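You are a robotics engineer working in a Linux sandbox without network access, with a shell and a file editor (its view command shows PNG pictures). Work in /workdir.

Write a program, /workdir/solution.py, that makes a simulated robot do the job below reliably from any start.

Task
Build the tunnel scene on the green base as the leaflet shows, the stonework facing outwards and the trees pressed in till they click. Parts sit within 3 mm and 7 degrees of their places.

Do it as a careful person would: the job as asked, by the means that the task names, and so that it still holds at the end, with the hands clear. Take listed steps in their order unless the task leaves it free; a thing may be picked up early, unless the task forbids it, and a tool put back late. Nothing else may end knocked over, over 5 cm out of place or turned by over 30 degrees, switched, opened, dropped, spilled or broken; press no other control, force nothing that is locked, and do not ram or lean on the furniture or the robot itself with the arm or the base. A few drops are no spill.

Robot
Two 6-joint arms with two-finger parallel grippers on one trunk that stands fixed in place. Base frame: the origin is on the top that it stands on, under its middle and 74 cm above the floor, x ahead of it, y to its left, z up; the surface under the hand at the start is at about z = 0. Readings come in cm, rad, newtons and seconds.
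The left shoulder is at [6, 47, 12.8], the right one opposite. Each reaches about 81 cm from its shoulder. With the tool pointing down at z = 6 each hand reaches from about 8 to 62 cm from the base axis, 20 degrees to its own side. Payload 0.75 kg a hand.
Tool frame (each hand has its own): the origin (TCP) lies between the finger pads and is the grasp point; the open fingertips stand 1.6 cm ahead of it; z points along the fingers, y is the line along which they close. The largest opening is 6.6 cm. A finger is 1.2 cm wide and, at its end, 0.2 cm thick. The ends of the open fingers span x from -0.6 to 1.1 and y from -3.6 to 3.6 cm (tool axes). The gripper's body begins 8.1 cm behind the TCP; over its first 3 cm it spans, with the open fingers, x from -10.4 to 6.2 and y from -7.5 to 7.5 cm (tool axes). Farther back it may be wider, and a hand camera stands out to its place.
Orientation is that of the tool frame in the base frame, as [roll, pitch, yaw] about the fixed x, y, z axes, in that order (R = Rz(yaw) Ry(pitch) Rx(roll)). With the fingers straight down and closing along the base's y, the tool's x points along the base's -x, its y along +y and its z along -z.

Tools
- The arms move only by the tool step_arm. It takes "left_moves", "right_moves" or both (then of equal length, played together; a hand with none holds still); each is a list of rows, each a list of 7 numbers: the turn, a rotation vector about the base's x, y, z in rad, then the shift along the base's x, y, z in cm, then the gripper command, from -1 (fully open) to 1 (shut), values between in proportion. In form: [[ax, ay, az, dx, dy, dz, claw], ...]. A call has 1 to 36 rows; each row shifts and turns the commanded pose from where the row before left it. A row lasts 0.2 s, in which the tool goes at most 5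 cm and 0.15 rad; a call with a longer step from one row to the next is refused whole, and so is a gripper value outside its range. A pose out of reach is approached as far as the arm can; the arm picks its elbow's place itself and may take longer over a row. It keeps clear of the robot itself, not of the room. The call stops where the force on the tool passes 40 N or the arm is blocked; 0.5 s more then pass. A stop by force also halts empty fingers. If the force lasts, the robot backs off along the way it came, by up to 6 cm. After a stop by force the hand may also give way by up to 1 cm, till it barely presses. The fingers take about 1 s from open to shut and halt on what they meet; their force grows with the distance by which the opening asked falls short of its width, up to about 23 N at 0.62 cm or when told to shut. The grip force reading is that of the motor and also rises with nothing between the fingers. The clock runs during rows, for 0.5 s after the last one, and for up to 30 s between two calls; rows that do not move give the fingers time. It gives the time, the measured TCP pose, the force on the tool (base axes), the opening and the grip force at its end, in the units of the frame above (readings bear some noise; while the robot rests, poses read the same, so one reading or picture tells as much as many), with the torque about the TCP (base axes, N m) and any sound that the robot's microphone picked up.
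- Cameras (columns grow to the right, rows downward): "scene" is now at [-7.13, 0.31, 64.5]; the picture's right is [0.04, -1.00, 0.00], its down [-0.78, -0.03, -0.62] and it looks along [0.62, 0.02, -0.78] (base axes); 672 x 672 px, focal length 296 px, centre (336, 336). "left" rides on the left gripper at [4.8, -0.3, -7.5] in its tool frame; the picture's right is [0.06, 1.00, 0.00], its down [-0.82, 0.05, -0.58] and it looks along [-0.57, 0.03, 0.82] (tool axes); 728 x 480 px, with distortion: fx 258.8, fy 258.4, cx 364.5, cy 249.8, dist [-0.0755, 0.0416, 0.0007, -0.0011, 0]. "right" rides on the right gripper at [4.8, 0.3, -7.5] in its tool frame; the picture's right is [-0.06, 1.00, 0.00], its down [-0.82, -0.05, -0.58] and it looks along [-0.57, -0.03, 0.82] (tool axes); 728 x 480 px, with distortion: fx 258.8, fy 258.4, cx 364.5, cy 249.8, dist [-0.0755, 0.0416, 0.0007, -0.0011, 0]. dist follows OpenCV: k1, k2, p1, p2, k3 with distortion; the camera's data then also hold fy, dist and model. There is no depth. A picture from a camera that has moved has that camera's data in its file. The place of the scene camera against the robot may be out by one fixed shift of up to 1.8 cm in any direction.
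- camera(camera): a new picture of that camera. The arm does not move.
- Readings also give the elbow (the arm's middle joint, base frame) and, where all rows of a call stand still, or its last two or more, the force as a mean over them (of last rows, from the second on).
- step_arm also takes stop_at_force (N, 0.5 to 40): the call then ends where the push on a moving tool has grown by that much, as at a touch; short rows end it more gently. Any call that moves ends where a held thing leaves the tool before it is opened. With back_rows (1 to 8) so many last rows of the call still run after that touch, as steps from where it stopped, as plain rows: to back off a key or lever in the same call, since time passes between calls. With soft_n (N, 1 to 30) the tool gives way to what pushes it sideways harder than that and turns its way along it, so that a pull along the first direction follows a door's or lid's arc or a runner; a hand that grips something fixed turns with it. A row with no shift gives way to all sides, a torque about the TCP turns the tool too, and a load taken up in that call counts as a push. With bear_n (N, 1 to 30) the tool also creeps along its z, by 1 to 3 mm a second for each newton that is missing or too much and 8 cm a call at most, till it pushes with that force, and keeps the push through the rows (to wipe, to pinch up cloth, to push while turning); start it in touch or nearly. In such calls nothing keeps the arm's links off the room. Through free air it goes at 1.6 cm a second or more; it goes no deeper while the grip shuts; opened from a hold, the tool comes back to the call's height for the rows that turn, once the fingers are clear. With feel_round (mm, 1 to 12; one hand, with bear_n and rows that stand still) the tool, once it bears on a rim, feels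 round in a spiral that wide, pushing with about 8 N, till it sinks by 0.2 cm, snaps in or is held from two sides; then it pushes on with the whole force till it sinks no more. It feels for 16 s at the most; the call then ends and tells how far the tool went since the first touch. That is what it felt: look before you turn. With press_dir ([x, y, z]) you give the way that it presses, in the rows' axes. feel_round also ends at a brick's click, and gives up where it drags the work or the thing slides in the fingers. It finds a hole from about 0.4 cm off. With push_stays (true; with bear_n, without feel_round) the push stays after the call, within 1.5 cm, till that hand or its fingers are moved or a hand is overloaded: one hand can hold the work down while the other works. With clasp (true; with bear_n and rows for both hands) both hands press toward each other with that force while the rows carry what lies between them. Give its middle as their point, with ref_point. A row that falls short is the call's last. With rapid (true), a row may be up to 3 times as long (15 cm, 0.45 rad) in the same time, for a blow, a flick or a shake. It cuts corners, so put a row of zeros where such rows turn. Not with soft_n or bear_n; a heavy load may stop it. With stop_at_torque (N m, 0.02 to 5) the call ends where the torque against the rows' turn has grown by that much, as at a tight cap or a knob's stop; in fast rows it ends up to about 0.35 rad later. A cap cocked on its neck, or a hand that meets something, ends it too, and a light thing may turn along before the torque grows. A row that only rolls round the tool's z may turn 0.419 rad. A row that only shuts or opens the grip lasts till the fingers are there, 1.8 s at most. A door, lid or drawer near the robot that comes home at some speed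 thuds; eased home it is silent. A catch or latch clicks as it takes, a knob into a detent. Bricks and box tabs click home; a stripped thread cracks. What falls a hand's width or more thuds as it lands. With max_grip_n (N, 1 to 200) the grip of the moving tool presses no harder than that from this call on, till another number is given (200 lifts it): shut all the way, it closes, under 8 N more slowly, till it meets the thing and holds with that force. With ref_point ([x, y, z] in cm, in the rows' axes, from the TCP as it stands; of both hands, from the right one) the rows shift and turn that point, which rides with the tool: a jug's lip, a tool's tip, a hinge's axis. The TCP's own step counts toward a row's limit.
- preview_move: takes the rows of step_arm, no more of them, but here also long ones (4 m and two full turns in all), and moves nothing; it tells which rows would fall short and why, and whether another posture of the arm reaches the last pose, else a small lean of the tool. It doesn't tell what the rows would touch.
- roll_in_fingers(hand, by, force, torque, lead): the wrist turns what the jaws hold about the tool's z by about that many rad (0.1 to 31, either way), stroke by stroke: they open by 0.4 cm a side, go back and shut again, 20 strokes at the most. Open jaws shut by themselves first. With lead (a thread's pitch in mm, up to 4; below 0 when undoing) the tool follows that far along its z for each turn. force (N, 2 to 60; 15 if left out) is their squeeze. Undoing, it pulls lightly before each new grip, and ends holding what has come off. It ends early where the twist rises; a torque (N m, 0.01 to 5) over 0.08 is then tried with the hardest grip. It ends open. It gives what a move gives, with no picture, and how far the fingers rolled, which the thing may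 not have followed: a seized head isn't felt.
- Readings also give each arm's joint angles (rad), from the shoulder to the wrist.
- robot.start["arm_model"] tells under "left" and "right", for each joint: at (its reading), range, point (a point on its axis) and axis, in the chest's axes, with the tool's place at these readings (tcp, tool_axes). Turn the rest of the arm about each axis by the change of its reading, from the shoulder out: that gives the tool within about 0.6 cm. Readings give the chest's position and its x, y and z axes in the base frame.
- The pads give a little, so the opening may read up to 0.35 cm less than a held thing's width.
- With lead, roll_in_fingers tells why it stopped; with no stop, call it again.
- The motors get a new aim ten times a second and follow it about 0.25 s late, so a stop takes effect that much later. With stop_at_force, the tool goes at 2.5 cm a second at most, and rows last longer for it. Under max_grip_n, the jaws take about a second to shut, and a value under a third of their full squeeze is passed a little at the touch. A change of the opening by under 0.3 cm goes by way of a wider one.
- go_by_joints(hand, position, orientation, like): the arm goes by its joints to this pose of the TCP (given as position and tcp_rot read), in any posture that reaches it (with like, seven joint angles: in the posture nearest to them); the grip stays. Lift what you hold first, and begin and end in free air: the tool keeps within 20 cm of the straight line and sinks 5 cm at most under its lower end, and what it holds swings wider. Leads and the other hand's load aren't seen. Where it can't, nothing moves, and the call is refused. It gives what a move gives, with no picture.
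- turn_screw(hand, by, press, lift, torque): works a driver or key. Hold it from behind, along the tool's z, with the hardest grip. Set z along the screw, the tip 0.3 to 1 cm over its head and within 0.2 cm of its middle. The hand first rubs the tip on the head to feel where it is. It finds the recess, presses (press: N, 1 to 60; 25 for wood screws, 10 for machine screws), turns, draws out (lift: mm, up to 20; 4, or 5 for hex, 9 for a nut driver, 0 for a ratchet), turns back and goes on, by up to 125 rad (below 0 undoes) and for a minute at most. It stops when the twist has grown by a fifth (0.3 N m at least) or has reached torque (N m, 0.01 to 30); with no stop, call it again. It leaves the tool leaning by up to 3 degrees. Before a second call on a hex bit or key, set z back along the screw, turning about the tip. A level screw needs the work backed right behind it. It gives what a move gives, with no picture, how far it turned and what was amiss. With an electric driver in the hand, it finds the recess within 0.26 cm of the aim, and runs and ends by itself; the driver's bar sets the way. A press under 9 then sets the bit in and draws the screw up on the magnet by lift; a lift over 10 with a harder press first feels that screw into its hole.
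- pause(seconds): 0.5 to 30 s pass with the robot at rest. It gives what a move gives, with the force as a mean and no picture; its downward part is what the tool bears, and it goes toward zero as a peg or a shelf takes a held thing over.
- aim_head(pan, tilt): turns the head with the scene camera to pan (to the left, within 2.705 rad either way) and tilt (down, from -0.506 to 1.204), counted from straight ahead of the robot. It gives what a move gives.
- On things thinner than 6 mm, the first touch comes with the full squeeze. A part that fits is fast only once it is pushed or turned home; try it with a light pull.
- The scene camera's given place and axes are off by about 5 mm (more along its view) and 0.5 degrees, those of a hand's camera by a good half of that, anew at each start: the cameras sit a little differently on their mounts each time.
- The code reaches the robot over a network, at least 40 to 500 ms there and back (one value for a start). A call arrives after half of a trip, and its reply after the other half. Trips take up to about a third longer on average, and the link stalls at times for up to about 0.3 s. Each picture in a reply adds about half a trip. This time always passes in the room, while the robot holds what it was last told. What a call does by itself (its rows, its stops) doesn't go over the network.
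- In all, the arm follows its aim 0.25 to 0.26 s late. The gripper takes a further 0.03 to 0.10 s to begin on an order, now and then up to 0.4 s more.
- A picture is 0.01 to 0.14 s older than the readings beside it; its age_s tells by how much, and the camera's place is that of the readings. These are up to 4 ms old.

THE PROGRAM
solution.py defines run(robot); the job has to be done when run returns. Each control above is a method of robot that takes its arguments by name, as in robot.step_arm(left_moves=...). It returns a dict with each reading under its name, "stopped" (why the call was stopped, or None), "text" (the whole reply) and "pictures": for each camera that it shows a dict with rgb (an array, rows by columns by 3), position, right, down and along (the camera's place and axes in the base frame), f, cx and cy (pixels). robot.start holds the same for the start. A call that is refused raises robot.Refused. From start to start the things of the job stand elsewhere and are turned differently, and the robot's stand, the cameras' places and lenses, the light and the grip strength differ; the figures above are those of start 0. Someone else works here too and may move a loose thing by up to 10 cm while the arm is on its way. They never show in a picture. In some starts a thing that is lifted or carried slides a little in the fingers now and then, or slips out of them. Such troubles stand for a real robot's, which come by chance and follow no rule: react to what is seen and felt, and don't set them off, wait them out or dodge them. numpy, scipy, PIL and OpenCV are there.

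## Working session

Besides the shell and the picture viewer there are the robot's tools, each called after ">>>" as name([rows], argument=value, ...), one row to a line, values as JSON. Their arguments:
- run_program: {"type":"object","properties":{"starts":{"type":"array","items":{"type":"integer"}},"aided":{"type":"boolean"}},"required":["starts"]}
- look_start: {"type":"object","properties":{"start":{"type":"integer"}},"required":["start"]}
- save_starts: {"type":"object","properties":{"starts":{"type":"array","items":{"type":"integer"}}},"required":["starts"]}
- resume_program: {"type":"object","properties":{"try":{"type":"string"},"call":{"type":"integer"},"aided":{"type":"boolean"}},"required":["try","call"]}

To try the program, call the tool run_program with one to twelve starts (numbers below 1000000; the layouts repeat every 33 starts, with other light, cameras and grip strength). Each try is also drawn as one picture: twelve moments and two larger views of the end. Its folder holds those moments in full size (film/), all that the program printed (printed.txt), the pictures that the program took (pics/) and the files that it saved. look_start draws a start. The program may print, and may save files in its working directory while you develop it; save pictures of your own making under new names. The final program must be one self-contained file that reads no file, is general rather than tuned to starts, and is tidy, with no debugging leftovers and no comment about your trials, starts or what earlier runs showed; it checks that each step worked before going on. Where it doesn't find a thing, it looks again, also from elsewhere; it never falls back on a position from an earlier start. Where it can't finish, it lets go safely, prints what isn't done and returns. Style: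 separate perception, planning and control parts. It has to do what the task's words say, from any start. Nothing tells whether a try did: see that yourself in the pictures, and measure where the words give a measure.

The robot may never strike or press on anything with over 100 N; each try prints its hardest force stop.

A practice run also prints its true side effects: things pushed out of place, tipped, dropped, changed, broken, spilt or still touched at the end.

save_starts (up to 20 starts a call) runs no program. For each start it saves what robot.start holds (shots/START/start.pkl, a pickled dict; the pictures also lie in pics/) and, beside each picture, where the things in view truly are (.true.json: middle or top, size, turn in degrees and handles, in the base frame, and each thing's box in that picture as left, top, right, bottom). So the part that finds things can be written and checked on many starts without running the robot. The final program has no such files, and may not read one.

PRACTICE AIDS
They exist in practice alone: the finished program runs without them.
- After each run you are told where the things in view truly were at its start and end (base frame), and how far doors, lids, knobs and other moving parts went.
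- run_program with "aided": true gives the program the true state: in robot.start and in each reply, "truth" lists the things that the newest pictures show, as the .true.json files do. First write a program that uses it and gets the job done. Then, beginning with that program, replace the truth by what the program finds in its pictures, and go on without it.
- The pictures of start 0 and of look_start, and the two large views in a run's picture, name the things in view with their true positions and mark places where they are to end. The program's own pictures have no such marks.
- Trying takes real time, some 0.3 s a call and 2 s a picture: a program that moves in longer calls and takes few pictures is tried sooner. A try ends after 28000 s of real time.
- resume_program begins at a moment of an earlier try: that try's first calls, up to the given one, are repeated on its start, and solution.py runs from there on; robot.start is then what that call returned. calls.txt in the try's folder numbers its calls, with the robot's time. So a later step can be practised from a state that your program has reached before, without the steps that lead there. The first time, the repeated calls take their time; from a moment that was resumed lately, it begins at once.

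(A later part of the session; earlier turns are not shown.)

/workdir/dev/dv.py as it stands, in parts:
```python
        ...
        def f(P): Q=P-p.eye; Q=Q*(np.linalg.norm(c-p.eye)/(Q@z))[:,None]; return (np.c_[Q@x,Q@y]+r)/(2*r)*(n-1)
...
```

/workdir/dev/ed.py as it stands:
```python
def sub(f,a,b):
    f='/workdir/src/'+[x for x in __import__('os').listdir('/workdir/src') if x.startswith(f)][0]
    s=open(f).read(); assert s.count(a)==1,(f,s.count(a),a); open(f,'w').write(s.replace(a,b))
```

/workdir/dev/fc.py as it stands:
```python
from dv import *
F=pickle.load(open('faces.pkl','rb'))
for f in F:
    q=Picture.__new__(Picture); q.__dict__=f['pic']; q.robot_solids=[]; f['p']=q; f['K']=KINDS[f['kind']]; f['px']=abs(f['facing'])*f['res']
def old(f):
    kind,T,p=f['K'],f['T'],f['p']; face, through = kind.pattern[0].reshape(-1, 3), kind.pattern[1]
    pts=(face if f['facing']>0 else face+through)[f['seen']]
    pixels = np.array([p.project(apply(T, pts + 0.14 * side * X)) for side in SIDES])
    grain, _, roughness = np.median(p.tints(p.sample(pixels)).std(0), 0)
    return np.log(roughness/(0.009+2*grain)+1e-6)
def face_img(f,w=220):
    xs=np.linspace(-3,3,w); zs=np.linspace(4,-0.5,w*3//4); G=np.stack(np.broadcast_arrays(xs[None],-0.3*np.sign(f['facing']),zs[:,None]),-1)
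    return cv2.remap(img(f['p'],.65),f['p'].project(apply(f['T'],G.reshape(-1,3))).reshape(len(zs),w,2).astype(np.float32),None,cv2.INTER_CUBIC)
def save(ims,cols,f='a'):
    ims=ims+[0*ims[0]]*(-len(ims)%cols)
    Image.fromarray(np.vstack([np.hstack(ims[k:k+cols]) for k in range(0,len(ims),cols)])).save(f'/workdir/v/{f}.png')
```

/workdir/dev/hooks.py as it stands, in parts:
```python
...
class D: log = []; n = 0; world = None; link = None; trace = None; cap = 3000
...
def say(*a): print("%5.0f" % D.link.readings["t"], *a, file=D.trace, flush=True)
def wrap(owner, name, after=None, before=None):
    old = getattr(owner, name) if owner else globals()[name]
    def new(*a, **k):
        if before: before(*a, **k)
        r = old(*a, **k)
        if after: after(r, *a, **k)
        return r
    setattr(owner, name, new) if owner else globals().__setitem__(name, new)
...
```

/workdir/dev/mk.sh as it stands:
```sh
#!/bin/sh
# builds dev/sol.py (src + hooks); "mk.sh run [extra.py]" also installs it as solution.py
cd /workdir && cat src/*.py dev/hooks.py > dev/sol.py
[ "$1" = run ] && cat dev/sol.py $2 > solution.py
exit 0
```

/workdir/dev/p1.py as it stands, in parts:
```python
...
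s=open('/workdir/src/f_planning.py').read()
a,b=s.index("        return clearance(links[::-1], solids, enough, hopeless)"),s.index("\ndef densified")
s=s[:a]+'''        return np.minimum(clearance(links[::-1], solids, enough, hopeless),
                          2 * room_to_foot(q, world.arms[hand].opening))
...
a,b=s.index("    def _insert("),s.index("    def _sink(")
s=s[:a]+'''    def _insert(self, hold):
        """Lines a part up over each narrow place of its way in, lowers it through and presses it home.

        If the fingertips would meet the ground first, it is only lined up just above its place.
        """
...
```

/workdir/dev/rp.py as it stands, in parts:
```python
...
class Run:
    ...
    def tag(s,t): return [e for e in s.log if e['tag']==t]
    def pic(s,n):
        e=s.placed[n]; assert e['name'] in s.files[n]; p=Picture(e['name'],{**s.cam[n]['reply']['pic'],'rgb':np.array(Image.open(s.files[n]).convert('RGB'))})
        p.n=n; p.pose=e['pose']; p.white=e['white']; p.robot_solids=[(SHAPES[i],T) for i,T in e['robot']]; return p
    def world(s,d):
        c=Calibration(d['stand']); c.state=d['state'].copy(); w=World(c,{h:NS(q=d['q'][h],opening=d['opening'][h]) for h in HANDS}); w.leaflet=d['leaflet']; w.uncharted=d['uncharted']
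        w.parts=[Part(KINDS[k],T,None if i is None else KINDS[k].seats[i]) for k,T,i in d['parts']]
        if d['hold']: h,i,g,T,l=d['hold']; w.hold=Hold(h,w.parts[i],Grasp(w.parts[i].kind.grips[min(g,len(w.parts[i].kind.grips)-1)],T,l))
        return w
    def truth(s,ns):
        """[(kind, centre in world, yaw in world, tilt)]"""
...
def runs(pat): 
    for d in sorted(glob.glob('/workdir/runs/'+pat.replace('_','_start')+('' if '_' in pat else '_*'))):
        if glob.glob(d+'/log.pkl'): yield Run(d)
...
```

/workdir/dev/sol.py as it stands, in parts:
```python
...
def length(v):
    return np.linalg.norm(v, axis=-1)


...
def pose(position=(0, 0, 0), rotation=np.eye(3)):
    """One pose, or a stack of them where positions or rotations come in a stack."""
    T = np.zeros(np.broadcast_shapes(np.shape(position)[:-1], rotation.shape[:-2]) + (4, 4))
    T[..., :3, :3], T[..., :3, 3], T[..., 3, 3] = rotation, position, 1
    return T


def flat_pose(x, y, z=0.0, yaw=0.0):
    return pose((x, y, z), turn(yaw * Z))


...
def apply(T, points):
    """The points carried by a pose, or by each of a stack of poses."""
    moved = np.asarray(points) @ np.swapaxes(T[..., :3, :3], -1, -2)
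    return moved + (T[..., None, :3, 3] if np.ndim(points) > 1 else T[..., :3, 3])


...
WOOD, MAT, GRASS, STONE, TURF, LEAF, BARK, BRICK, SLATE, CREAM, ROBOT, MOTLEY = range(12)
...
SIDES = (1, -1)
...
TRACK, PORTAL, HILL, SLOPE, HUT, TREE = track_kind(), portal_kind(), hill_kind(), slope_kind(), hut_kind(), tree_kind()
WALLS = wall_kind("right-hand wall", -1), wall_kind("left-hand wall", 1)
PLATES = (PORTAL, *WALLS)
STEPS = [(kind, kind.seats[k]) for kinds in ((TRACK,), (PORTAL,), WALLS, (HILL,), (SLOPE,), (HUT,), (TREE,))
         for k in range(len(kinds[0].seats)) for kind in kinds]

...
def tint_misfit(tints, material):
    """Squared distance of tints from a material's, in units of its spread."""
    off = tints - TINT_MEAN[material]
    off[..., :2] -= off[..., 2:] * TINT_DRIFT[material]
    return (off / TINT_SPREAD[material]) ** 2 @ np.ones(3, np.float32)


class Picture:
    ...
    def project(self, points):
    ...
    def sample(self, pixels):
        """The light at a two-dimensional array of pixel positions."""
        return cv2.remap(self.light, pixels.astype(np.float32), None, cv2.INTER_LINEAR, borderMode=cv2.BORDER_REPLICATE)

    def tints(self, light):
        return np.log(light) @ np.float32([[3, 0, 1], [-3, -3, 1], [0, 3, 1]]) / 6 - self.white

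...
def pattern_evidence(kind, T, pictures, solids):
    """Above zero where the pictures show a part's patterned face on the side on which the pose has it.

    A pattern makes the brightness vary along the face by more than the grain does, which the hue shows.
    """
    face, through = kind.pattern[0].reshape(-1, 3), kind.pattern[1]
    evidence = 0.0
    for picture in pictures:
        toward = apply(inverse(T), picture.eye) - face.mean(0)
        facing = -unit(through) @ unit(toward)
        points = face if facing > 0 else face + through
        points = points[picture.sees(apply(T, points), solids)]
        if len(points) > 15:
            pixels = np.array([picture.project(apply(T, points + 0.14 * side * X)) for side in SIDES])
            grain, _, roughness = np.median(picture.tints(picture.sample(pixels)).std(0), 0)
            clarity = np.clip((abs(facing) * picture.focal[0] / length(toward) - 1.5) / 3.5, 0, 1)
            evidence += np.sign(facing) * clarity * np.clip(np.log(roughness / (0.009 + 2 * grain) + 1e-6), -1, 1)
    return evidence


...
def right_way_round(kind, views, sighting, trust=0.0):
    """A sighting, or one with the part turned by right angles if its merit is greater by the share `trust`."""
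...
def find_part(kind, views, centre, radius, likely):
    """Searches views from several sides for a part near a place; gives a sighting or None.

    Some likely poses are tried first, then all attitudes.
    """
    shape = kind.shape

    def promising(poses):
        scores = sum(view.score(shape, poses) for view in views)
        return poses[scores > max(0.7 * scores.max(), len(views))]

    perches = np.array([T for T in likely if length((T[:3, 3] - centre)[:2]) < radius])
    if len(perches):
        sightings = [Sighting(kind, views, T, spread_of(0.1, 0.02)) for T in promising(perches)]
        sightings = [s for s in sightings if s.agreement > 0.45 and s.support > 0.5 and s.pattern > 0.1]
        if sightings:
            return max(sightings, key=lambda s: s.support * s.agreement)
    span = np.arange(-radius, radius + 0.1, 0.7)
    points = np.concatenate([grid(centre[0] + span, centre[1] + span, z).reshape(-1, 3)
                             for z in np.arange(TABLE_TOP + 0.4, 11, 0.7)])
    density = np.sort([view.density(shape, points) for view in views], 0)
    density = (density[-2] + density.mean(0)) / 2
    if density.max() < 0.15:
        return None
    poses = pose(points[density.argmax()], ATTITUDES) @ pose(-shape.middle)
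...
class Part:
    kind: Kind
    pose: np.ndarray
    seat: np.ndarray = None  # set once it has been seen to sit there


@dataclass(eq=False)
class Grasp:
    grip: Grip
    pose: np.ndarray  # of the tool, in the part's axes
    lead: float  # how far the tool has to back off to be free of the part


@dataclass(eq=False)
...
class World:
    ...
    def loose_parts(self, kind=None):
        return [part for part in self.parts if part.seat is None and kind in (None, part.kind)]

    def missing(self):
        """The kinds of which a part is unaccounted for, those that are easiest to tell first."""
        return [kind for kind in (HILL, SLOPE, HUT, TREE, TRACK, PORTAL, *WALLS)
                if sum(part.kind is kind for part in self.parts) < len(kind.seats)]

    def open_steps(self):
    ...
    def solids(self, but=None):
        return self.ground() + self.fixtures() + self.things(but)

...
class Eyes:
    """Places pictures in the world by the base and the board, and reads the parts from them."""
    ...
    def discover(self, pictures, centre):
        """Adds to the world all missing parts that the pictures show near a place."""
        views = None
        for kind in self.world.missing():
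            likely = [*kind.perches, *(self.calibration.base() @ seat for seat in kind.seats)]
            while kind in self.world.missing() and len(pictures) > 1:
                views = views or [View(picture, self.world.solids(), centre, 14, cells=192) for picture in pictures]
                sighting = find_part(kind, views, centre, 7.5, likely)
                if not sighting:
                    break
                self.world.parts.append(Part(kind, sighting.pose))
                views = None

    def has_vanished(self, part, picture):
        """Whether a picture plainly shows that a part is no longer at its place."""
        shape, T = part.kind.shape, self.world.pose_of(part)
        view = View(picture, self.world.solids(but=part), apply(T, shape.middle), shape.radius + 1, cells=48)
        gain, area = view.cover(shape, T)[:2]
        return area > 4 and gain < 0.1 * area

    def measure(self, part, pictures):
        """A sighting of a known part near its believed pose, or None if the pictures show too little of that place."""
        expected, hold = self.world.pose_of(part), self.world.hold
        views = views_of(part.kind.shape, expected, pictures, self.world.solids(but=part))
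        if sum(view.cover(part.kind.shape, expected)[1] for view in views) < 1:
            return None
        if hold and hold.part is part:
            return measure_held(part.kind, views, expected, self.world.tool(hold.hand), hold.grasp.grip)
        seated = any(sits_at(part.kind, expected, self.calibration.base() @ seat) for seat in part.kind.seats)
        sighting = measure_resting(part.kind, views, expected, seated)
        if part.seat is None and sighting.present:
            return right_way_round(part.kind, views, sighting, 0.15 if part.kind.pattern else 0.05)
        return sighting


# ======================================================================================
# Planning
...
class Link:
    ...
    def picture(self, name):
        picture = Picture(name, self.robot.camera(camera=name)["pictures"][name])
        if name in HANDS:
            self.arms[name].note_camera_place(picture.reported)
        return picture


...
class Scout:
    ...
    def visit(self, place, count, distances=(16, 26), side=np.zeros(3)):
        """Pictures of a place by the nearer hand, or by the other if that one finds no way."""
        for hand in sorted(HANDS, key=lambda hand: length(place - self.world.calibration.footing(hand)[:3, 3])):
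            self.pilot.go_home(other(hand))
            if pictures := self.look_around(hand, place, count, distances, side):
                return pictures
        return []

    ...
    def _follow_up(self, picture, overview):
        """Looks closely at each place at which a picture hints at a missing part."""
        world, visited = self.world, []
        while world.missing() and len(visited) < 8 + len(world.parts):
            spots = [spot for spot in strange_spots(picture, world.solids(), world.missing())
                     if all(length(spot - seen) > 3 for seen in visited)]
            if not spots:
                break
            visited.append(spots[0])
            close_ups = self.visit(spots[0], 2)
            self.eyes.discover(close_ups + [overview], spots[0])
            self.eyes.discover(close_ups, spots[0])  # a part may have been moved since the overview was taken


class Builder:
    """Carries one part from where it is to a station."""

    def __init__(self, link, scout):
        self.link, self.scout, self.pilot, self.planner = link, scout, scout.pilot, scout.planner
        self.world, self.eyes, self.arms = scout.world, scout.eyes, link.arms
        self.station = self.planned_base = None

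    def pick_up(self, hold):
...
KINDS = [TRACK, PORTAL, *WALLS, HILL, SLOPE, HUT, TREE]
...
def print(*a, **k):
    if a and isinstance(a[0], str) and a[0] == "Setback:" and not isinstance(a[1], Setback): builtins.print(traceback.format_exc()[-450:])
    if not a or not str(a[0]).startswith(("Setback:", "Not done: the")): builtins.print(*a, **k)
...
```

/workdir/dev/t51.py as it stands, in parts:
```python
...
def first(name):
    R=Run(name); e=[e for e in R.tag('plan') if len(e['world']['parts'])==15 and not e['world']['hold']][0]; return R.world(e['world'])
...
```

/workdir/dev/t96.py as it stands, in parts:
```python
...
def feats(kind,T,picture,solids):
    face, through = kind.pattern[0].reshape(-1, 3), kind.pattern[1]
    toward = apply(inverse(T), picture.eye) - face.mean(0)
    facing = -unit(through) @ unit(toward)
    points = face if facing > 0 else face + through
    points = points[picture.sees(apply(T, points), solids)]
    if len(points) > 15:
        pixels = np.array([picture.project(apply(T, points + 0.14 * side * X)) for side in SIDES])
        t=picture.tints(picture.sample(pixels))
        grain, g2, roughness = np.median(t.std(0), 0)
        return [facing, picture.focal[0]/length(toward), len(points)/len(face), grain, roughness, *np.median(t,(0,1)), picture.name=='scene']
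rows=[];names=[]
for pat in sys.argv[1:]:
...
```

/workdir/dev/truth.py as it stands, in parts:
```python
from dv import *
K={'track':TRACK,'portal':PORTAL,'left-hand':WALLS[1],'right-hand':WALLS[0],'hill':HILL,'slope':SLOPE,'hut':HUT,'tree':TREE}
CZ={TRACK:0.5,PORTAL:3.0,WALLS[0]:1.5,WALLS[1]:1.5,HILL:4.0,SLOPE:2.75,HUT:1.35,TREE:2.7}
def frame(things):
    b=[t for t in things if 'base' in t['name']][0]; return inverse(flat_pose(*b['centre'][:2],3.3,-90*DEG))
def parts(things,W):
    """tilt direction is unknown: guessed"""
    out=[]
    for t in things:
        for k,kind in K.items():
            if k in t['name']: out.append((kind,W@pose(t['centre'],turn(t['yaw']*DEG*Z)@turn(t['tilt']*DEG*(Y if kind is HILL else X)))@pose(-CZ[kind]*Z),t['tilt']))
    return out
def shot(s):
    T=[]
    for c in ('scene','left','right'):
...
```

```bash
cd /workdir/dev && cat > t102.py <<'E'
from fc import *
def feat(f,d,lim):
    kind,T,p=f['K'],f['T'],f['p']; face, through = kind.pattern[0].reshape(-1, 3), kind.pattern[1]
    pts=(face if f['facing']>0 else face+through)[f['seen']]
    t=p.tints(p.sample(np.array([p.project(apply(T, pts + d * k * X)) for k in (-1,0,1)])))
    t=t[:,tint_misfit(t.mean(0),STONE)<lim]
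    if t.shape[1]<=15: return np.nan
    g,_,r=np.median(abs(np.diff(t,2,axis=0)[0]),0)
    return np.log(r/(0.02+2.2*g)+1e-6)
for lim in (1e9,25,12):
 for nm,ks in (('wall',WALLS),('portal',[PORTAL]),('track',[TRACK])):
  W=[f for f in F if f['K'] in ks]
  y=np.array([np.sign(f['facing']) for f in W]); px=np.array([f['px'] for f in W])
  v=np.array([feat(f,0.28,lim) for f in W]); o=[]
  for lo,hi in ((1.5,2.5),(2.5,3),(3,4),(4,6),(6,9),(9,99)):
        m=(px>=lo)&(px<hi)&np.isfinite(v); a,b=v[m&(y>0)],v[m&(y<0)]; b=b if len(b) else [0]; a=a if len(a) else [0]
        o.append('%5.2f/%5.2f|%5.2f/%5.2f'%(np.median(b),np.max(b),np.min(a),np.median(a)))
  print('%-7s'%nm,'%3d'%np.isnan(v).sum(),'  '.join(o))
  if nm=='track': print('   old track',np.percentile([old(f) for f in W if f['px']>4],[0,2,10,50]),np.nanpercentile(v[px>4],[0,2,10,50]))
E
./py t102.py
```

```text
wall      0 -0.01/ 1.85|-1.02/ 0.46  -0.57/-0.26|-0.43/ 0.46  -0.64/ 0.06|-0.56/ 0.50  -0.71/ 0.12|-0.15/ 0.67  -0.61/ 0.93|-0.14/ 0.75  -0.57/ 0.60|-0.17/ 0.86
portal    0 -0.15/ 0.64|-0.71/ 0.64  -0.64/-0.64| 0.38/ 0.76  -0.41/-0.22|-0.26/ 0.53  -0.38/-0.29|-0.01/ 1.01  -0.53/-0.17| 0.25/ 1.08  -0.62/ 0.12| 0.63/ 1.22
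track     0  0.00/ 0.00|-1.22/-0.01   0.00/ 0.00|-0.89/ 0.18   0.00/ 0.00|-0.63/ 0.18   0.00/ 0.00|-0.71/ 0.60   0.00/ 0.00| 0.36/ 0.90   0.00/ 0.00| 0.31/ 0.88
   old track [-0.584 -0.159  0.459  0.845] [-0.713 -0.096  0.407  0.832]
wall      1  0.06/ 1.85|-1.02/ 0.46  -0.57/-0.26|-0.43/ 0.46  -0.64/ 0.06|-0.56/ 0.50  -0.71/ 0.12|-0.15/ 0.67  -0.61/ 0.93|-0.14/ 0.75  -0.57/ 0.60|-0.17/ 0.86
portal    0 -0.11/ 0.72|-0.71/ 0.64  -0.65/-0.65| 0.38/ 0.76  -0.41/-0.22|-0.26/ 0.53  -0.38/-0.29|-0.01/ 1.01  -0.53/-0.17| 0.25/ 1.08  -0.62/ 0.12| 0.63/ 1.22
track     1  0.00/ 0.00|-1.22/-0.01   0.00/ 0.00|-0.89/ 0.17   0.00/ 0.00|-0.63/ 0.20   0.00/ 0.00|-0.71/ 0.60   0.00/ 0.00| 0.36/ 0.93   0.00/ 0.00| 0.31/ 0.88
   old track [-0.584 -0.159  0.459  0.845] [-0.713 -0.096  0.407  0.834]
wall      8 -0.01/ 2.30|-1.02/ 0.47  -0.57/-0.31|-0.43/ 0.46  -0.65/ 0.06|-0.56/ 0.50  -0.71/ 0.12|-0.15/ 0.67  -0.61/ 0.93|-0.14/ 0.74  -0.57/ 0.60|-0.20/ 0.86
portal    0 -0.13/ 0.88|-0.85/ 0.62  -0.64/-0.64| 0.38/ 0.78  -0.42/-0.20|-0.29/ 0.52  -0.38/-0.29|-0.01/ 1.01  -0.54/-0.17| 0.25/ 1.08  -0.64/ 0.12| 0.63/ 1.22
track     5  0.00/ 0.00|-1.22/-0.02   0.00/ 0.00|-0.89/ 0.17   0.00/ 0.00|-0.63/ 0.24   0.00/ 0.00|-0.71/ 0.62   0.00/ 0.00| 0.32/ 0.95   0.00/ 0.00| 0.31/ 0.91
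   old track [-0.584 -0.159  0.459  0.845] [-0.713 -0.102  0.418  0.844]
```

```bash
cd /workdir/dev && cat > t103.py <<'E'
exec(open('t102.py').read().split('for lim')[0])
W=[f for f in F if f['K'] in WALLS and f['px']>4]
for f in W: f['v']=feat(f,0.28,1e9)
b=sorted([f for f in W if f['facing']<0],key=lambda f:-f['v']); a=sorted([f for f in W if f['facing']>0],key=lambda f:f['v'])
L=b[:6]+a[:6]; print(len(b),len(a))
for f in L: print(f['run'],f['n'],f['how'],'%.1f %.2f'%(f['px'],f['v']),f['seen'].sum())
save([face_img(f) for f in L],6)
E
./py t103.py
```

```text
779 1330
029_322 136 seated 6.6 0.93 35
024_207 113 seated 9.5 0.60 16
024_200 98 seated 7.1 0.37 17
025_217 116 seated 6.7 0.32 34
025_221 134 seated 10.0 0.26 40
024_214 129 seated 10.2 0.18 21
024_216 86 held 9.7 -0.17 91
029_328 31 rack 5.6 -0.15 94
024_201 72 held 8.3 -0.14 76
029_310 17 rack 4.6 -0.14 36
024_204 160 seated 4.4 -0.12 94
025_221 160 seated 5.4 -0.12 94
```

```bash
cd /workdir/dev && cat > e2.py <<'E'
from ed import *
sub('e','''    A pattern makes the brightness vary along the face by more than the grain does, which the hue shows.''',
'''    A pattern makes the brightness ripple along the face by more than the grain does, which the hue shows.''')
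sub('e','''            pixels = np.array([picture.project(apply(T, points + 0.14 * side * X)) for side in SIDES])
            grain, _, roughness = np.median(picture.tints(picture.sample(pixels)).std(0), 0)
            clarity = np.clip((abs(facing) * picture.focal[0] / length(toward) - 1.5) / 3.5, 0, 1)
            evidence += np.sign(facing) * clarity * np.clip(np.log(roughness / (0.009 + 2 * grain) + 1e-6), -1, 1)
''','''            pixels = np.array([picture.project(apply(T, points + step * X)) for step in (-0.28, 0, 0.28)])
            grain, _, ripple = np.median(abs(np.diff(picture.tints(picture.sample(pixels)), 2, axis=0)[0]), 0)
            clarity = np.clip((abs(facing) * picture.focal[0] / length(toward) - 2.5) / 3, 0, 1)
            weight = np.sign(facing) * clarity * min(1.5 * len(points) / len(face), 1)
            evidence += weight * np.clip(np.log(ripple / (0.02 + 2.2 * grain) + 1e-6), -1, 1)
''')
sub('e','''    Some likely poses are tried first, then all attitudes.
''','''    Some likely poses are tried first, then all attitudes. At a likely pose, a plate may face either way.
''')
sub('e','''        sightings = [s for s in sightings if s.agreement > 0.45 and s.support > 0.5 and s.pattern > 0.1]
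''','''        sightings = [s for s in sightings
                     if s.agreement > 0.45 and s.support > 0.5 and (s.pattern > 0.1 or kind in PLATES)]
''')
sub('e','''    seat: np.ndarray = None  # set once it has been seen to sit there
''','''    seat: np.ndarray = None  # set once it has been seen to sit there
    certainty: float = 0.0  # all the evidence that its patterned face is on the side on which the pose has it

    def weigh(self, evidence):
        """Adds evidence. A plate with the stonework on its other side is its mirror twin, turned half round."""
        self.certainty += evidence
        if self.certainty < 0:
            self.kind, self.pose = MIRROR_TWINS[self.kind], self.pose @ flat_pose(0, 0, 0, np.pi)
            self.certainty = -self.certainty
''')
sub('b','''PLATES = (PORTAL, *WALLS)
''','''PLATES = (PORTAL, *WALLS)
MIRROR_TWINS = dict(zip(PLATES, (PORTAL, *WALLS[::-1])))
''')
sub('e','''    def missing(self):
        """The kinds of which a part is unaccounted for, those that are easiest to tell first."""
        return [kind for kind in (HILL, SLOPE, HUT, TREE, TRACK, PORTAL, *WALLS)
                if sum(part.kind is kind for part in self.parts) < len(kind.seats)]
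''','''    def surplus(self, kind):
        return sum(part.kind is kind for part in self.parts) - len(kind.seats)

    def missing(self):
        """The kinds of which a part is unaccounted for, those that are easiest to tell first."""
        return [kind for kind in (HILL, SLOPE, HUT, TREE, TRACK, PORTAL, *WALLS) if self.surplus(kind) < 0]
''')
sub('e','''                self.world.parts.append(Part(kind, sighting.pose))
                views = None
''','''                self.world.parts.append(Part(kind, sighting.pose))
                self.world.parts[-1].weigh(sighting.pattern)
                views = None

    def read_faces(self, plates, pictures):
        """Learns from some pictures on which side each of the plates has its stonework."""
        for plate in plates:
            plate.weigh(pattern_evidence(plate.kind, plate.pose, pictures, self.world.solids(but=plate)))
''')
sub('h','''            self.eyes.discover(close_ups, spots[0])  # a part may have been moved since the overview was taken
''','''            self.eyes.discover(close_ups, spots[0])  # a part may have been moved since the overview was taken
        self._check_faces()

    def _check_faces(self):
        """Looks squarely at each loose plate of which it isn't certain yet which side has the stonework."""
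        plates = [part for part in self.world.loose_parts() if part.kind in PLATES]
        for plate in plates:
            if plate.certainty < 0.8 or self.world.surplus(plate.kind) > 0:
                place, normal = apply(plate.pose, plate.kind.shape.middle), plate.pose[:3, 1]
                self.eyes.read_faces(plates, self.visit(place, 2, (14, 22), normal * np.sign(normal @ (Z - Y))))
''')
E
./py e2.py; cat >> hooks.py <<'E'
_install = install
def install():
    _install()
    wrap(Part, "weigh", lambda r, p, e: say("   weigh", "FLIP" * (p.pose is not D.was), p.kind.name, p.pose[:3, 3], "%.2f -> %.2f" % (e, p.certainty)) if p.kind in PLATES else 0, lambda p, e: setattr(D, "was", p.pose))
E
./mk.sh; cat > t104.py <<'E'
"""replay the discoveries near the rack"""
from rp import *
for pat in sys.argv[1:]:
  for R in runs(pat):
    t0=R.tag('plan')[0]['t']; plates=[]; out=[]
    for e in R.tag('discover'):
        if e['t']>t0: break
        w=R.world(e['world']); w.parts=[p for p in w.parts if p.kind not in PLATES]+plates
        w.missing=lambda w=w:[k for k in PLATES if w.surplus(k)<0]
        if not w.missing(): break
        Eyes(w).discover([R.pic(n) for n in e['pics']],e['centre']); plates=[p for p in w.parts if p.kind in PLATES]
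    print(R.name,len(plates),' '.join('%s%s%.2f'%(p.kind.name[0],'' if p.pose[0,0]>0.9 and min(length(T[:3,3]-p.pose[:3,3]) for T in p.kind.perches)<.4 and (p.kind is PORTAL or (p.kind is WALLS[1])==(p.pose[0,3]<-25)) else '*(%.0f,%.0f,%.0f)'%(*p.pose[:2,3],p.pose[0,0]),p.certainty) for p in plates),flush=True)
E
time ./py t104.py 024 025 029
```

```text
024_200 6 p0.27 p0.84 r0.34 r0.57 l0.47 l0.82
024_201 6 p0.00 p0.02 r0.95 r0.55 l1.01 l0.64
024_202 6 p0.02 p1.11 r0.42 r0.87 l0.56 l1.00
024_204 6 p0.76 p1.44 r1.02 r0.17 l0.00 l1.16
024_206 6 p1.00 p1.52 l0.88 r0.49 r0.50 l0.27
024_207 6 p0.39 p0.97 r1.02 r0.90 l0.86 l0.77
024_208 6 p0.42 p1.69 r1.00 r0.75 l0.54 l1.00
024_209 6 p0.13 p1.00 r0.60 l0.57 r0.80 l0.60
024_212 6 p1.01 p0.71 r1.00 r1.34 l1.90 l0.81
024_214 6 p1.57 p1.26 r0.14 r0.78 l0.36 l0.31
024_215 6 p1.36 p1.00 l0.68 r1.04 l1.23 r1.36
024_216 6 p1.08 p0.97 r0.41 l0.88 r*(-29,-6,-1)0.00 r0.10
025_217 6 p0.27 p1.00 l0.55 r0.62 r0.57 l0.81
025_218 6 p1.22 p1.00 l0.38 r0.61 r0.48 l0.80
025_219 6 p1.46 p1.63 r0.72 l1.22 r1.07 l0.43
025_220 6 p0.61 p1.30 r0.96 l0.97 r0.93 l0.94
025_221 6 p0.00 p0.21 l0.86 r0.48 r0.75 l0.51
025_222 6 p0.97 p1.26 l0.52 r0.89 r0.89 l0.67
025_223 6 p0.72 p1.10 l1.00 r0.43 r0.94 l0.77
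025_225 6 p*(-25,4,-1)0.00 p1.19 r0.66 l0.61 r0.28 l0.68
025_226 6 p0.00 p1.16 r0.77 r0.50 l0.70 l0.36
025_227 6 p0.75 p*(-25,4,-1)0.01 r0.20 l0.01 r0.00 l0.81
025_228 6 p0.87 p1.23 l0.81 r0.80 r0.66 l0.42
025_230 6 p0.73 r0.44 r0.36 l0.49 l0.50 p0.29
029_297 6 p1.36 p1.49 l0.63 r0.69 r0.14 l0.17
029_298 6 p0.20 r0.00 r*(-29,-6,-1)0.00 r0.25 l0.44 p0.61
029_302 6 p0.24 p0.80 r0.45 l0.59 l0.17 r0.06
029_304 6 p0.64 p1.46 r0.47 r0.40 l0.27 l*(-29,-6,1)0.11
029_307 6 p0.22 p0.86 r0.35 l0.57 r0.60 l0.57
029_309 6 p1.80 p1.87 r0.22 r0.00 l0.77 l1.39
029_310 6 p0.38 p1.00 r0.92 r0.92 l0.46 l0.71
029_312 6 p0.00 p1.60 r0.00 r0.37 l0.23 l0.00
029_316 6 p1.11 p0.91 r0.88 l1.32 r0.12 l0.24
029_322 6 p1.15 p1.14 r0.33 r0.00 l0.64 l0.00
029_323 6 p0.28 p0.88 r0.00 r0.16 l0.00 l0.17
029_328 6 p0.77 p1.26 r0.23 r0.58 l0.30 l0.84
real	9m5.911s
user	9m3.024s
sys	0m1.935s
```

```bash
cd /workdir/dev && grep "found.*wall" ../runs/029_start304/trace.txt | cut -c1-150; cat > e3.py <<'E'
from ed import *
sub('e','''        """Learns from some pictures on which side each of the plates has its stonework."""
        for plate in plates:
            plate.weigh(pattern_evidence(plate.kind, plate.pose, pictures, self.world.solids(but=plate)))
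''','''        """Measures the doubtful plates whose faces some pictures show, and learns which side has the stonework."""
        for plate in filter(self.world.in_doubt, self.world.loose_parts()):
            sighting = self.measure(plate, pictures)
            if sighting and sighting.present and abs(sighting.pattern) > 0.1:
                plate.pose = sighting.pose
                plate.weigh(sighting.pattern)
''')
sub('e','def read_faces(self, plates, pictures):','def read_faces(self, pictures):')
sub('e','''        if part.seat is None and sighting.present:
            return right_way_round(part.kind, views, sighting, 0.15 if part.kind.pattern else 0.05)
        return sighting
''','''        if part.seat is None and sighting.present:
            turned = right_way_round(part.kind, views, sighting, 0.15 if part.kind.pattern else 0.05)
            if turned is not sighting:
                sighting, part.certainty = turned, 0.0
        return sighting
''')
sub('e','''    def missing(self):
''','''    def in_doubt(self, part):
        """Whether a part is a plate that may yet turn out to have its stonework on the other side."""
        return part.kind in PLATES and (part.certainty < 0.7 or self.surplus(part.kind) > 0)

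    def missing(self):
''')
sub('h','''        """Looks squarely at each loose plate of which it isn't certain yet which side has the stonework."""
        plates = [part for part in self.world.loose_parts() if part.kind in PLATES]
        for plate in plates:
            if plate.certainty < 0.8 or self.world.surplus(plate.kind) > 0:
                place, normal = apply(plate.pose, plate.kind.shape.middle), plate.pose[:3, 1]
                self.eyes.read_faces(plates, self.visit(place, 2, (14, 22), normal * np.sign(normal @ (Z - Y))))
''','''        """Looks squarely at the front or upper face of each doubtful plate."""
        for plate in filter(self.world.in_doubt, self.world.loose_parts()):
            place, normal = apply(plate.pose, plate.kind.shape.middle), plate.pose[:3, 1]
            self.eyes.read_faces(self.visit(place, 2, (14, 22), normal * np.sign(normal @ (Z - Y))))
''')
E
./py e3.py; ./mk.sh; sed -i 's/(%.0f,%.0f,%.0f)'"'"'%(\*p.pose\[:2,3\],p.pose\[0,0\])/(%.2f,%.2f,%.2f,%.2f)'"'"'%(*p.pose[:3,3],p.pose[0,0])/' t104.py; ./py t104.py 029_304
```

```text
  146    found right-hand wall [-20.48  -1.17  -1.08] [-0.99 -0.39  0.04] agr 0.80 sup 0.90 spill 0.01 pat 0.49 ext 132
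  146    found right-hand wall [-20.48  -6.15  -1.07] [-0.06 -0.04 -0.54] agr 0.76 sup 0.90 spill 0.01 pat 0.60 ext 145
  146    found left-hand wall [-28.51  -1.2   -1.04] [-1.28  0.1  -0.21] agr 0.76 sup 0.89 spill 0.01 pat 0.46 ext 135
  146    found left-hand wall [-28.57  -6.13  -1.11] [0.25 0.61 0.66] agr 0.80 sup 0.90 spill 0.00 pat 0.25 ext 76
029_304 6 p0.64 p1.46 r0.47 r0.40 l0.27 l*(-28.91,-6.00,-1.46,1.00)0.12
```

```bash
cd /workdir/dev && awk '$1>=1000 && $1<=1260' ../runs/029_start297/trace.txt | grep -v " pic " | sed 's/array//g' | cut -c1-150
```

```text
 1002       grip left 0.28 0.5
 1004       grip left 0.63 0.58
 1005       grip left 0.98 0.94
 1007       grip left 2.1 2.05
 1010    measure left-hand wall [124, 125] agr 0.80 sup 0.91 spill 0.00 pat 0.76 ext 100 [ 0.02 -0.02 -0.02  0.06  0.18  0.07]
 1010 inspect
 1021    measure track [126, 127] agr 0.77 sup 0.96 spill 0.02 pat 0.93 ext 218 [-0.01  0.01 -0.01 -0.18 -0.18 -0.09]
 1021    measure track [126, 127] agr 0.73 sup 0.91 spill 0.01 pat 1.13 ext 223 [ 0.03 -0.02 -0.03 -0.01  0.05  0.2 ]
 1021    measure portal [126, 127] agr 0.61 sup 0.72 spill 0.00 pat 1.97 ext 198 [-0.01  0.02 -0.05 -0.12  0.16  0.09]
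 1021    measure portal [126, 127] agr 0.58 sup 0.58 spill 0.01 pat 1.00 ext 162 [-0.02 -0.02 -0.01 -0.06 -0.67  0.13]
 1021    measure left-hand wall [126, 127] agr 0.84 sup 0.88 spill 0.00 pat 1.59 ext 103 [ 0.05 -0.05 -0.05 -0.16  0.49  0.42]
 1021    measure right-hand wall [126, 127] agr 0.80 sup 0.80 spill 0.00 pat 1.47 ext 41 [-0.    0.01 -0.02 -0.11 -0.04 -0.18]
 1021    measure right-hand wall [126, 127] agr 0.83 sup 0.90 spill 0.01 pat 1.68 ext 137 [-0.03 -0.01 -0.05 -0.15 -0.07 -0.22]
 1021    measure left-hand wall [126, 127] agr 0.78 sup 0.53 spill 0.01 pat 0.55 ext 19 [ 0.02  0.   -0.02 -0.07  0.04  0.01]
 1032       grip left 6.6 6.59
 1038 plan hill [0. 0.] ('right', 0, 'from', ([19.61,  1.76, -1.38]), 'to', ([-0.01,  0.01,  0.02]), 'tilt 22', 'call', 447)
 1040       grip right 6.6 6.59
 1043    measure hill [129] agr 0.68 sup 0.92 spill 0.10 pat 1.00 ext 170 [-0.    0.01 -0.03 -0.62  0.11 -0.04]
 1048       trim 2 [-0.05 -0.03  0.08  0.23  0.43 -0.05]
 1051       trim 0 [-0.05 -0.03  0.14  0.21  0.05  0.22]
 1052       grip right 0 5.76
 1068    measure hill [130, 131] agr 0.63 sup 0.81 spill 0.01 pat 1.00 ext 281 [ 0.01 -0.05  0.03 -0.11  0.1  -0.03]
 1075       trim 3 [ 0.04 -0.01 -0.18  0.03 -0.28 -0.04]
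 1081       lower 3 [ 0.01  0.   -0.44] [-0.4, -0.9, -3.6]
 1081    measure hill [132, 133] agr 0.59 sup 0.77 spill 0.02 pat 1.00 ext 281 [-0.03 -0.01  0.03 -0.06 -0.09 -0.04]
 1089       trim 3 [-0.07 -0.01 -0.12  0.18  0.63 -0.04]
 1096       lower 2 [-0.04  0.06  4.91] [3.8, 7.4, 6.0]
 1096 SETBACK the hill has met something on its way in 
 1098 plan hill [0. 0.] ('right', 0, 'from', ([19.61,  1.77, -1.41]), 'to', ([-0.01,  0.02,  0.02]), 'tilt 22', 'call', 474)
 1110    measure hill [134, 135] agr 0.66 sup 0.81 spill 0.01 pat 1.00 ext 274 [ 0.01 -0.13 -0.01 -1.11  0.03  0.09]
 1123       trim 6 [-0.   -0.03 -0.18  0.9  -0.08  0.02]
 1127       lower 2 [-0.09  0.1  -0.46] [5.6, 10.9, 0.9]
 1127    measure hill [136, 137] agr 0.60 sup 0.76 spill 0.02 pat 1.00 ext 269 [ 0.    0.01 -0.04 -0.12  0.09  0.09]
 1139       trim 5 [ 0.    0.06 -0.11  0.51  0.09  0.01]
 1145       lower 2 [0.01 0.05 4.93] [-0.2, -0.2, 1.4]
 1145 SETBACK the hill has met something on its way in 
 1148 plan hill [0. 0.] ('right', 0, 'from', ([19.61,  1.77, -1.41]), 'to', ([-0.01,  0.01,  0.02]), 'tilt 24', 'call', 498)
 1161    measure hill [138, 139] agr 0.66 sup 0.81 spill 0.01 pat 1.00 ext 304 [ 0.01 -0.14  0.04 -1.07 -0.21 -0.12]
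 1167       trim 2 [ 0.01 -0.05  0.08  0.47  0.53  0.  ]
 1172       lower 2 [-0.05  0.08 -0.46] [5.8, 13.3, 2.7]
 1172    measure hill [140, 141] agr 0.66 sup 0.80 spill 0.00 pat 1.00 ext 278 [-0.02 -0.01  0.03 -0.1  -0.09  0.05]
 1177       trim 2 [-0.05 -0.04  0.24  0.23  0.35  0.02]
 1184       lower 2 [0.05 0.09 4.92] [-0.8, 0.5, 3.2]
 1184 SETBACK the hill has met something on its way in 
 1186 plan hill [0. 0.] ('right', 0, 'from', ([19.61,  1.77, -1.41]), 'to', ([-10. , -26. ,  -2.5]), 'tilt 25', 'call', 515)
 1208    measure hill [142, 143] agr 0.58 sup 0.82 spill 0.00 pat 1.00 ext 283 [ 0.08  0.04 -0.01  0.42 -0.68 -0.12]
 1212       trim 1 [-0.03  0.02 -0.2   0.14  0.38 -0.03]
 1216       lower 2 [ 0.14 -0.03  0.07] [-2.1, -7.8, -2.3]
 1216    measure hill [144, 145] agr 0.60 sup 0.83 spill 0.00 pat 1.00 ext 274 [ 0.05 -0.    0.    0.17 -0.25 -0.11]
 1220       trim 1 [-0.04  0.03 -0.16 -0.17  0.14  0.11]
 1225       press 3.5 [0.09 0.07 0.04]
 1225    measure hill [146, 147] agr 0.60 sup 0.81 spill 0.00 pat 1.00 ext 268 [ 0.03  0.01 -0.02  0.1  -0.17  0.07]
 1230       grip right 5.61 5.8
 1232       grip right 5.96 6.01
 1234       grip right 6.31 6.3
 1236       grip right 6.6 6.59
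 1238    measure hill [148, 149] agr 0.58 sup 0.79 spill 0.00 pat 1.00 ext 320 [-0.01 -0.06 -0.04  0.24 -0.04  0.01]
 1238 inspect
```

```bash
cd /workdir/dev && cat > t105.py <<'E'
"""times at which the true portal tilt changes, with the surrounding events"""
from rp import *
for pat in sys.argv[1:]:
  for R in runs(pat):
    st={}; out=[]; last={}
    for n,e in R.cam.items():
        for k,c,yaw,tilt in R.truth([n]):
            if k is PORTAL and abs(abs(c[0])-3.4)<0.9 and abs(c[1])<.5 and c[2]<3.2:
                s=int(np.sign(c[0])); lean=tilt>4
                if lean!=st.get(s,False):
                    pl=[x for x in R.log if x['tag'] in('plan','straighten') and x['t']<e['t']][-1]
                    out.append('%+d %s %.0f-%.0f(%s+%.0f)'%(s,('in' if abs(c[0])<3.4 else 'out') if lean else 'ok',last.get(s,0),e['t'],KINDS[pl['kind']].name[:5] if 'kind' in pl else 'S',e['t']-pl['t']))
                st[s]=lean; last[s]=e['t']
    print(R.name,'; '.join(out))
E
./py t105.py 024 025 029
```

```text
024_200 
024_201 
024_202 
024_204 -1 in 883-910(hill+13); +1 in 1107-1137(hill+12); +1 ok 1270-1300(S+37); -1 ok 1317-1338(S+34)
024_206 +1 out 393-414(porta+28); -1 in 437-448(porta+62); -1 ok 475-497(S+35); +1 ok 526-546(S+27)
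024_207 -1 in 436-447(porta+54); -1 ok 474-498(S+37)
024_208 
024_209 -1 in 507-518(porta+51); -1 ok 541-562(S+33)
024_212 
024_214 +1 out 347-357(porta+62); +1 ok 417-437(S+28); +1 in 836-858(S+35); +1 ok 869-891(S+30)
024_215 -1 in 413-425(porta+59); -1 ok 451-469(S+30)
024_216 +1 out 581-612(left-+37); +1 ok 740-761(S+28)
025_217 
025_218 
025_219 -1 out 847-860(hill+55); -1 ok 926-947(S+30)
025_220 +1 out 347-357(porta+51); +1 ok 382-402(S+33); +1 out 867-886(hill+78); +1 ok 949-971(S+34)
025_221 +1 out 1222-1237(tree+51); +1 ok 1348-1368(S+29)
025_222 +1 out 391-403(porta+67); +1 ok 476-503(S+39)
025_223 -1 out 502-515(porta+71); -1 ok 538-565(S+32); -1 out 1080-1119(hill+10); -1 ok 1254-1274(S+28)
025_225 +1 out 547-570(right+30); +1 ok 775-797(S+29); -1 out 947-960(hill+61); -1 ok 1001-1023(S+28)
025_226 
025_227 
025_228 -1 in 858-882(hill+11); -1 ok 1019-1038(S+31)
025_230 
029_297 +1 out 400-414(porta+65); +1 ok 438-459(S+29); +1 in 1081-1110(hill+12); +1 ok 1334-1358(S+36)
029_298 +1 out 447-459(porta+68); +1 ok 483-505(S+29)
029_302 -1 in 1013-1044(hill+12); -1 ok 1211-1236(S+38)
029_304 
029_307 -1 out 782-797(hill+61); -1 ok 849-869(S+27)
029_309 -1 out 1101-1113(slope+39); -1 ok 1167-1188(S+27)
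029_310 +1 out 429-442(porta+67); +1 ok 484-505(S+34)
029_312 +1 in 1141-1168(right+76); -1 out 1268-1294(right+53)
029_316 
029_322 +1 out 984-995(left-+46); +1 ok 1084-1107(S+30)
029_323 +1 in 584-612(right+35); -1 out 612-641(right+12); +1 ok 786-806(S+24); -1 ok 817-838(S+28); -1 out 1224-1240(hill+54); -1 ok 1324-1344(S+28)
029_328 
```

```bash
cd /workdir/dev && ./mk.sh run && awk 'length>120' ../src/*.py; grep -n "_check_faces\|read_faces\|in_doubt" ../src/*.py; cat ../src/*.py > ../snap/v030.py
```

```text
../src/e_parts.py:388:    def in_doubt(self, part):
../src/e_parts.py:488:    def read_faces(self, pictures):
../src/e_parts.py:490:        for plate in filter(self.world.in_doubt, self.world.loose_parts()):
../src/h_job.py:113:        self._check_faces()
../src/h_job.py:115:    def _check_faces(self):
../src/h_job.py:117:        for plate in filter(self.world.in_doubt, self.world.loose_parts()):
../src/h_job.py:119:            self.eyes.read_faces(self.visit(place, 2, (14, 22), normal * np.sign(normal @ (Z - Y))))
```

>>> run_program(starts=[312,298,304], aided=true)

```text
start 312: the program ran to its end; ended at 1742 s after 874 calls; force stops 0; side effects: none; picture: runs/030_start312/film.png
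truly, at the start (base frame, cm): scenic base middle [34.1, -0.5, 2.2], turned -90.0 degrees; double track middle [18.2, -0.5, 2.3], turned -90.0 degrees; painted portal middle [43.0, 24.0, 5.3], turned -90.0 degrees; painted left-hand wall middle [33.0, 28.0, 3.8], turned -90.0 degrees; painted right-hand wall middle [33.0, 20.0, 3.8], turned -90.0 degrees; grassy slope middle [29.2, -21.4, 4.6], turned -90.0 degrees; double track middle [18.2, -24.5, 2.3], turned -90.0 degrees; painted portal middle [38.0, 24.0, 5.3], turned -90.0 degrees; painted left-hand wall middle [28.0, 28.0, 3.8], turned -90.0 degrees; painted right-hand wall middle [28.0, 20.0, 3.8], turned -90.0 degrees; grassy slope middle [8.0, -24.0, 3.5], turned -63.0 degrees; hollow hill middle [54.6, -29.9, 2.9], turned -166.0 degrees; lineside hut middle [35.6, -31.4, 2.5], turned -135.0 degrees; model tree middle [20.0, 11.9, 2.4], turned 131.0 degrees; model tree middle [12.9, 35.2, 3.5], turned 57.0 degrees; model tree middle [12.2, 20.9, 3.5], turned 157.0 degrees
truly, at the end (base frame, cm): scenic base middle [34.1, -0.5, 2.2], turned -90.0 degrees; double track middle [34.1, 7.0, 3.5], turned -90.0 degrees; painted portal middle [34.1, 2.9, 6.3], turned -180.0 degrees; painted left-hand wall middle [26.5, -3.9, 4.8], turned 0.0 degrees; painted right-hand wall middle [26.5, 3.0, 4.8], turned -180.0 degrees; grassy slope middle [26.4, -0.5, 6.1], turned -90.0 degrees; double track middle [34.1, -7.9, 3.5], turned -90.0 degrees; painted portal middle [34.1, -3.9, 6.3], turned 0.0 degrees; painted left-hand wall middle [41.7, 3.0, 4.8], turned -180.0 degrees; painted right-hand wall middle [41.7, -3.8, 4.8], turned 0.0 degrees; grassy slope middle [41.8, -0.5, 6.1], turned 90.0 degrees; hollow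 hill middle [34.1, -0.4, 7.3], turned -90.0 degrees; lineside hut middle [27.9, -11.0, 4.4], turned -90.0 degrees; model tree middle [27.1, 10.0, 6.0], turned 14.0 degrees; model tree middle [41.6, 11.0, 6.0], turned -1.0 degrees; model tree middle [41.9, -12.5, 6.0], turned 165.0 degrees
VERDICT OK 0
0 setbacks t 1741 cpu 163 mem 158 pics 246

start 298: the program ran to its end; ended at 1795 s after 838 calls; force stops 0; side effects: none; picture: runs/030_start298/film.png
truly, at the start (base frame, cm): scenic base middle [29.1, -0.5, 2.2], turned -90.0 degrees; double track middle [13.2, -0.5, 2.3], turned -90.0 degrees; painted portal middle [38.0, 24.0, 5.3], turned -90.0 degrees; painted left-hand wall middle [28.0, 28.0, 3.8], turned -90.0 degrees; painted right-hand wall middle [28.0, 20.0, 3.8], turned -90.0 degrees; grassy slope middle [16.3, -37.2, 3.5], turned -5.0 degrees; double track middle [13.2, -24.5, 2.3], turned -90.0 degrees; painted portal middle [33.0, 24.0, 5.3], turned -90.0 degrees; painted left-hand wall middle [23.0, 28.0, 3.8], turned -90.0 degrees; painted right-hand wall middle [23.0, 20.0, 3.8], turned -90.0 degrees; grassy slope middle [21.5, -29.5, 4.6], turned -90.0 degrees; hollow hill middle [33.6, -27.1, 5.9], turned -168.0 degrees; lineside hut middle [32.1, -38.3, 1.4], turned -38.0 degrees; model tree middle [44.2, 28.8, 3.5], turned -103.0 degrees; model tree middle [1.3, 32.9, 1.3], turned 150.0 degrees; model tree middle [7.2, 5.6, 3.5], turned -106.0 degrees
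truly, at the end (base frame, cm): scenic base middle [29.1, -0.5, 2.2], turned -90.0 degrees; double track middle [29.1, -7.9, 3.5], turned -90.0 degrees; painted portal middle [29.1, 2.9, 6.3], turned 180.0 degrees; painted left-hand wall middle [21.5, -3.9, 4.8], turned 0.0 degrees; painted right-hand wall middle [36.6, -3.9, 4.8], turned 0.0 degrees; grassy slope middle [21.4, -0.5, 6.1], turned -90.0 degrees; double track middle [29.1, 6.9, 3.5], turned 90.0 degrees; painted portal middle [29.1, -3.8, 6.3], turned 0.0 degrees; painted left-hand wall middle [36.7, 2.9, 4.8], turned 179.0 degrees; painted right-hand wall middle [21.5, 3.0, 4.8], turned -180.0 degrees; grassy slope middle [36.8, -0.5, 6.1], turned 90.0 degrees; hollow hill middle [29.1, -0.5, 7.3], turned -90.0 degrees; lineside hut middle [22.9, -10.9, 4.4], turned -90.0 degrees; model tree middle [36.6, 11.0, 6.0], turned -59.0 degrees; model tree middle [22.1, 10.0, 6.0], turned -153.0 degrees; model tree middle [36.9, -12.5, 6.0], turned -60.0 degrees
VERDICT OK 0
1 setbacks t 1794 cpu 158 mem 163 pics 233

start 304: the program ran to its end; ended at 1510 s after 816 calls; force stops 0; side effects: none; picture: runs/030_start304/film.png
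truly, at the start (base frame, cm): scenic base middle [34.1, 4.5, 2.2], turned -90.0 degrees; double track middle [18.2, 4.5, 2.3], turned -90.0 degrees; painted portal middle [43.0, 29.0, 5.3], turned -90.0 degrees; painted left-hand wall middle [33.0, 33.0, 3.8], turned -90.0 degrees; painted right-hand wall middle [33.0, 25.0, 3.8], turned -90.0 degrees; grassy slope middle [40.2, -22.5, 4.6], turned -128.0 degrees; double track middle [18.2, -19.5, 2.3], turned -90.0 degrees; painted portal middle [38.0, 29.0, 5.3], turned -90.0 degrees; painted left-hand wall middle [28.0, 33.0, 3.8], turned -90.0 degrees; painted right-hand wall middle [28.0, 25.0, 3.8], turned -90.0 degrees; grassy slope middle [29.8, -27.1, 4.6], turned 149.0 degrees; hollow hill middle [9.5, -19.0, 4.8], turned -167.0 degrees; lineside hut middle [17.5, -30.5, 1.4], turned 58.0 degrees; model tree middle [16.9, 38.3, 3.5], turned 37.0 degrees; model tree middle [11.0, 1.0, 3.5], turned -22.0 degrees; model tree middle [9.0, 23.1, 3.5], turned 55.0 degrees
truly, at the end (base frame, cm): scenic base middle [34.1, 4.5, 2.2], turned -90.0 degrees; double track middle [34.1, 11.9, 3.5], turned -90.0 degrees; painted portal middle [34.1, 7.9, 6.3], turned 180.0 degrees; painted left-hand wall middle [41.6, 7.9, 4.8], turned 180.0 degrees; painted right-hand wall middle [41.7, 1.0, 4.8], turned 0.0 degrees; grassy slope middle [41.8, 4.4, 6.1], turned 90.0 degrees; double track middle [34.0, -3.0, 3.5], turned 90.0 degrees; painted portal middle [34.0, 1.1, 6.3], turned 0.0 degrees; painted left-hand wall middle [26.5, 1.1, 4.8], turned 0.0 degrees; painted right-hand wall middle [26.5, 7.9, 4.8], turned -180.0 degrees; grassy slope middle [26.3, 4.5, 6.1], turned -90.0 degrees; hollow hill middle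 [34.1, 4.5, 7.3], turned -90.0 degrees; lineside hut middle [27.8, -6.0, 4.4], turned -90.0 degrees; model tree middle [27.1, 15.0, 6.0], turned 18.0 degrees; model tree middle [41.9, -7.5, 6.0], turned -32.0 degrees; model tree middle [41.6, 16.0, 6.0], turned 96.0 degrees
VERDICT OK 0
0 setbacks t 1509 cpu 138 mem 157 pics 228
```

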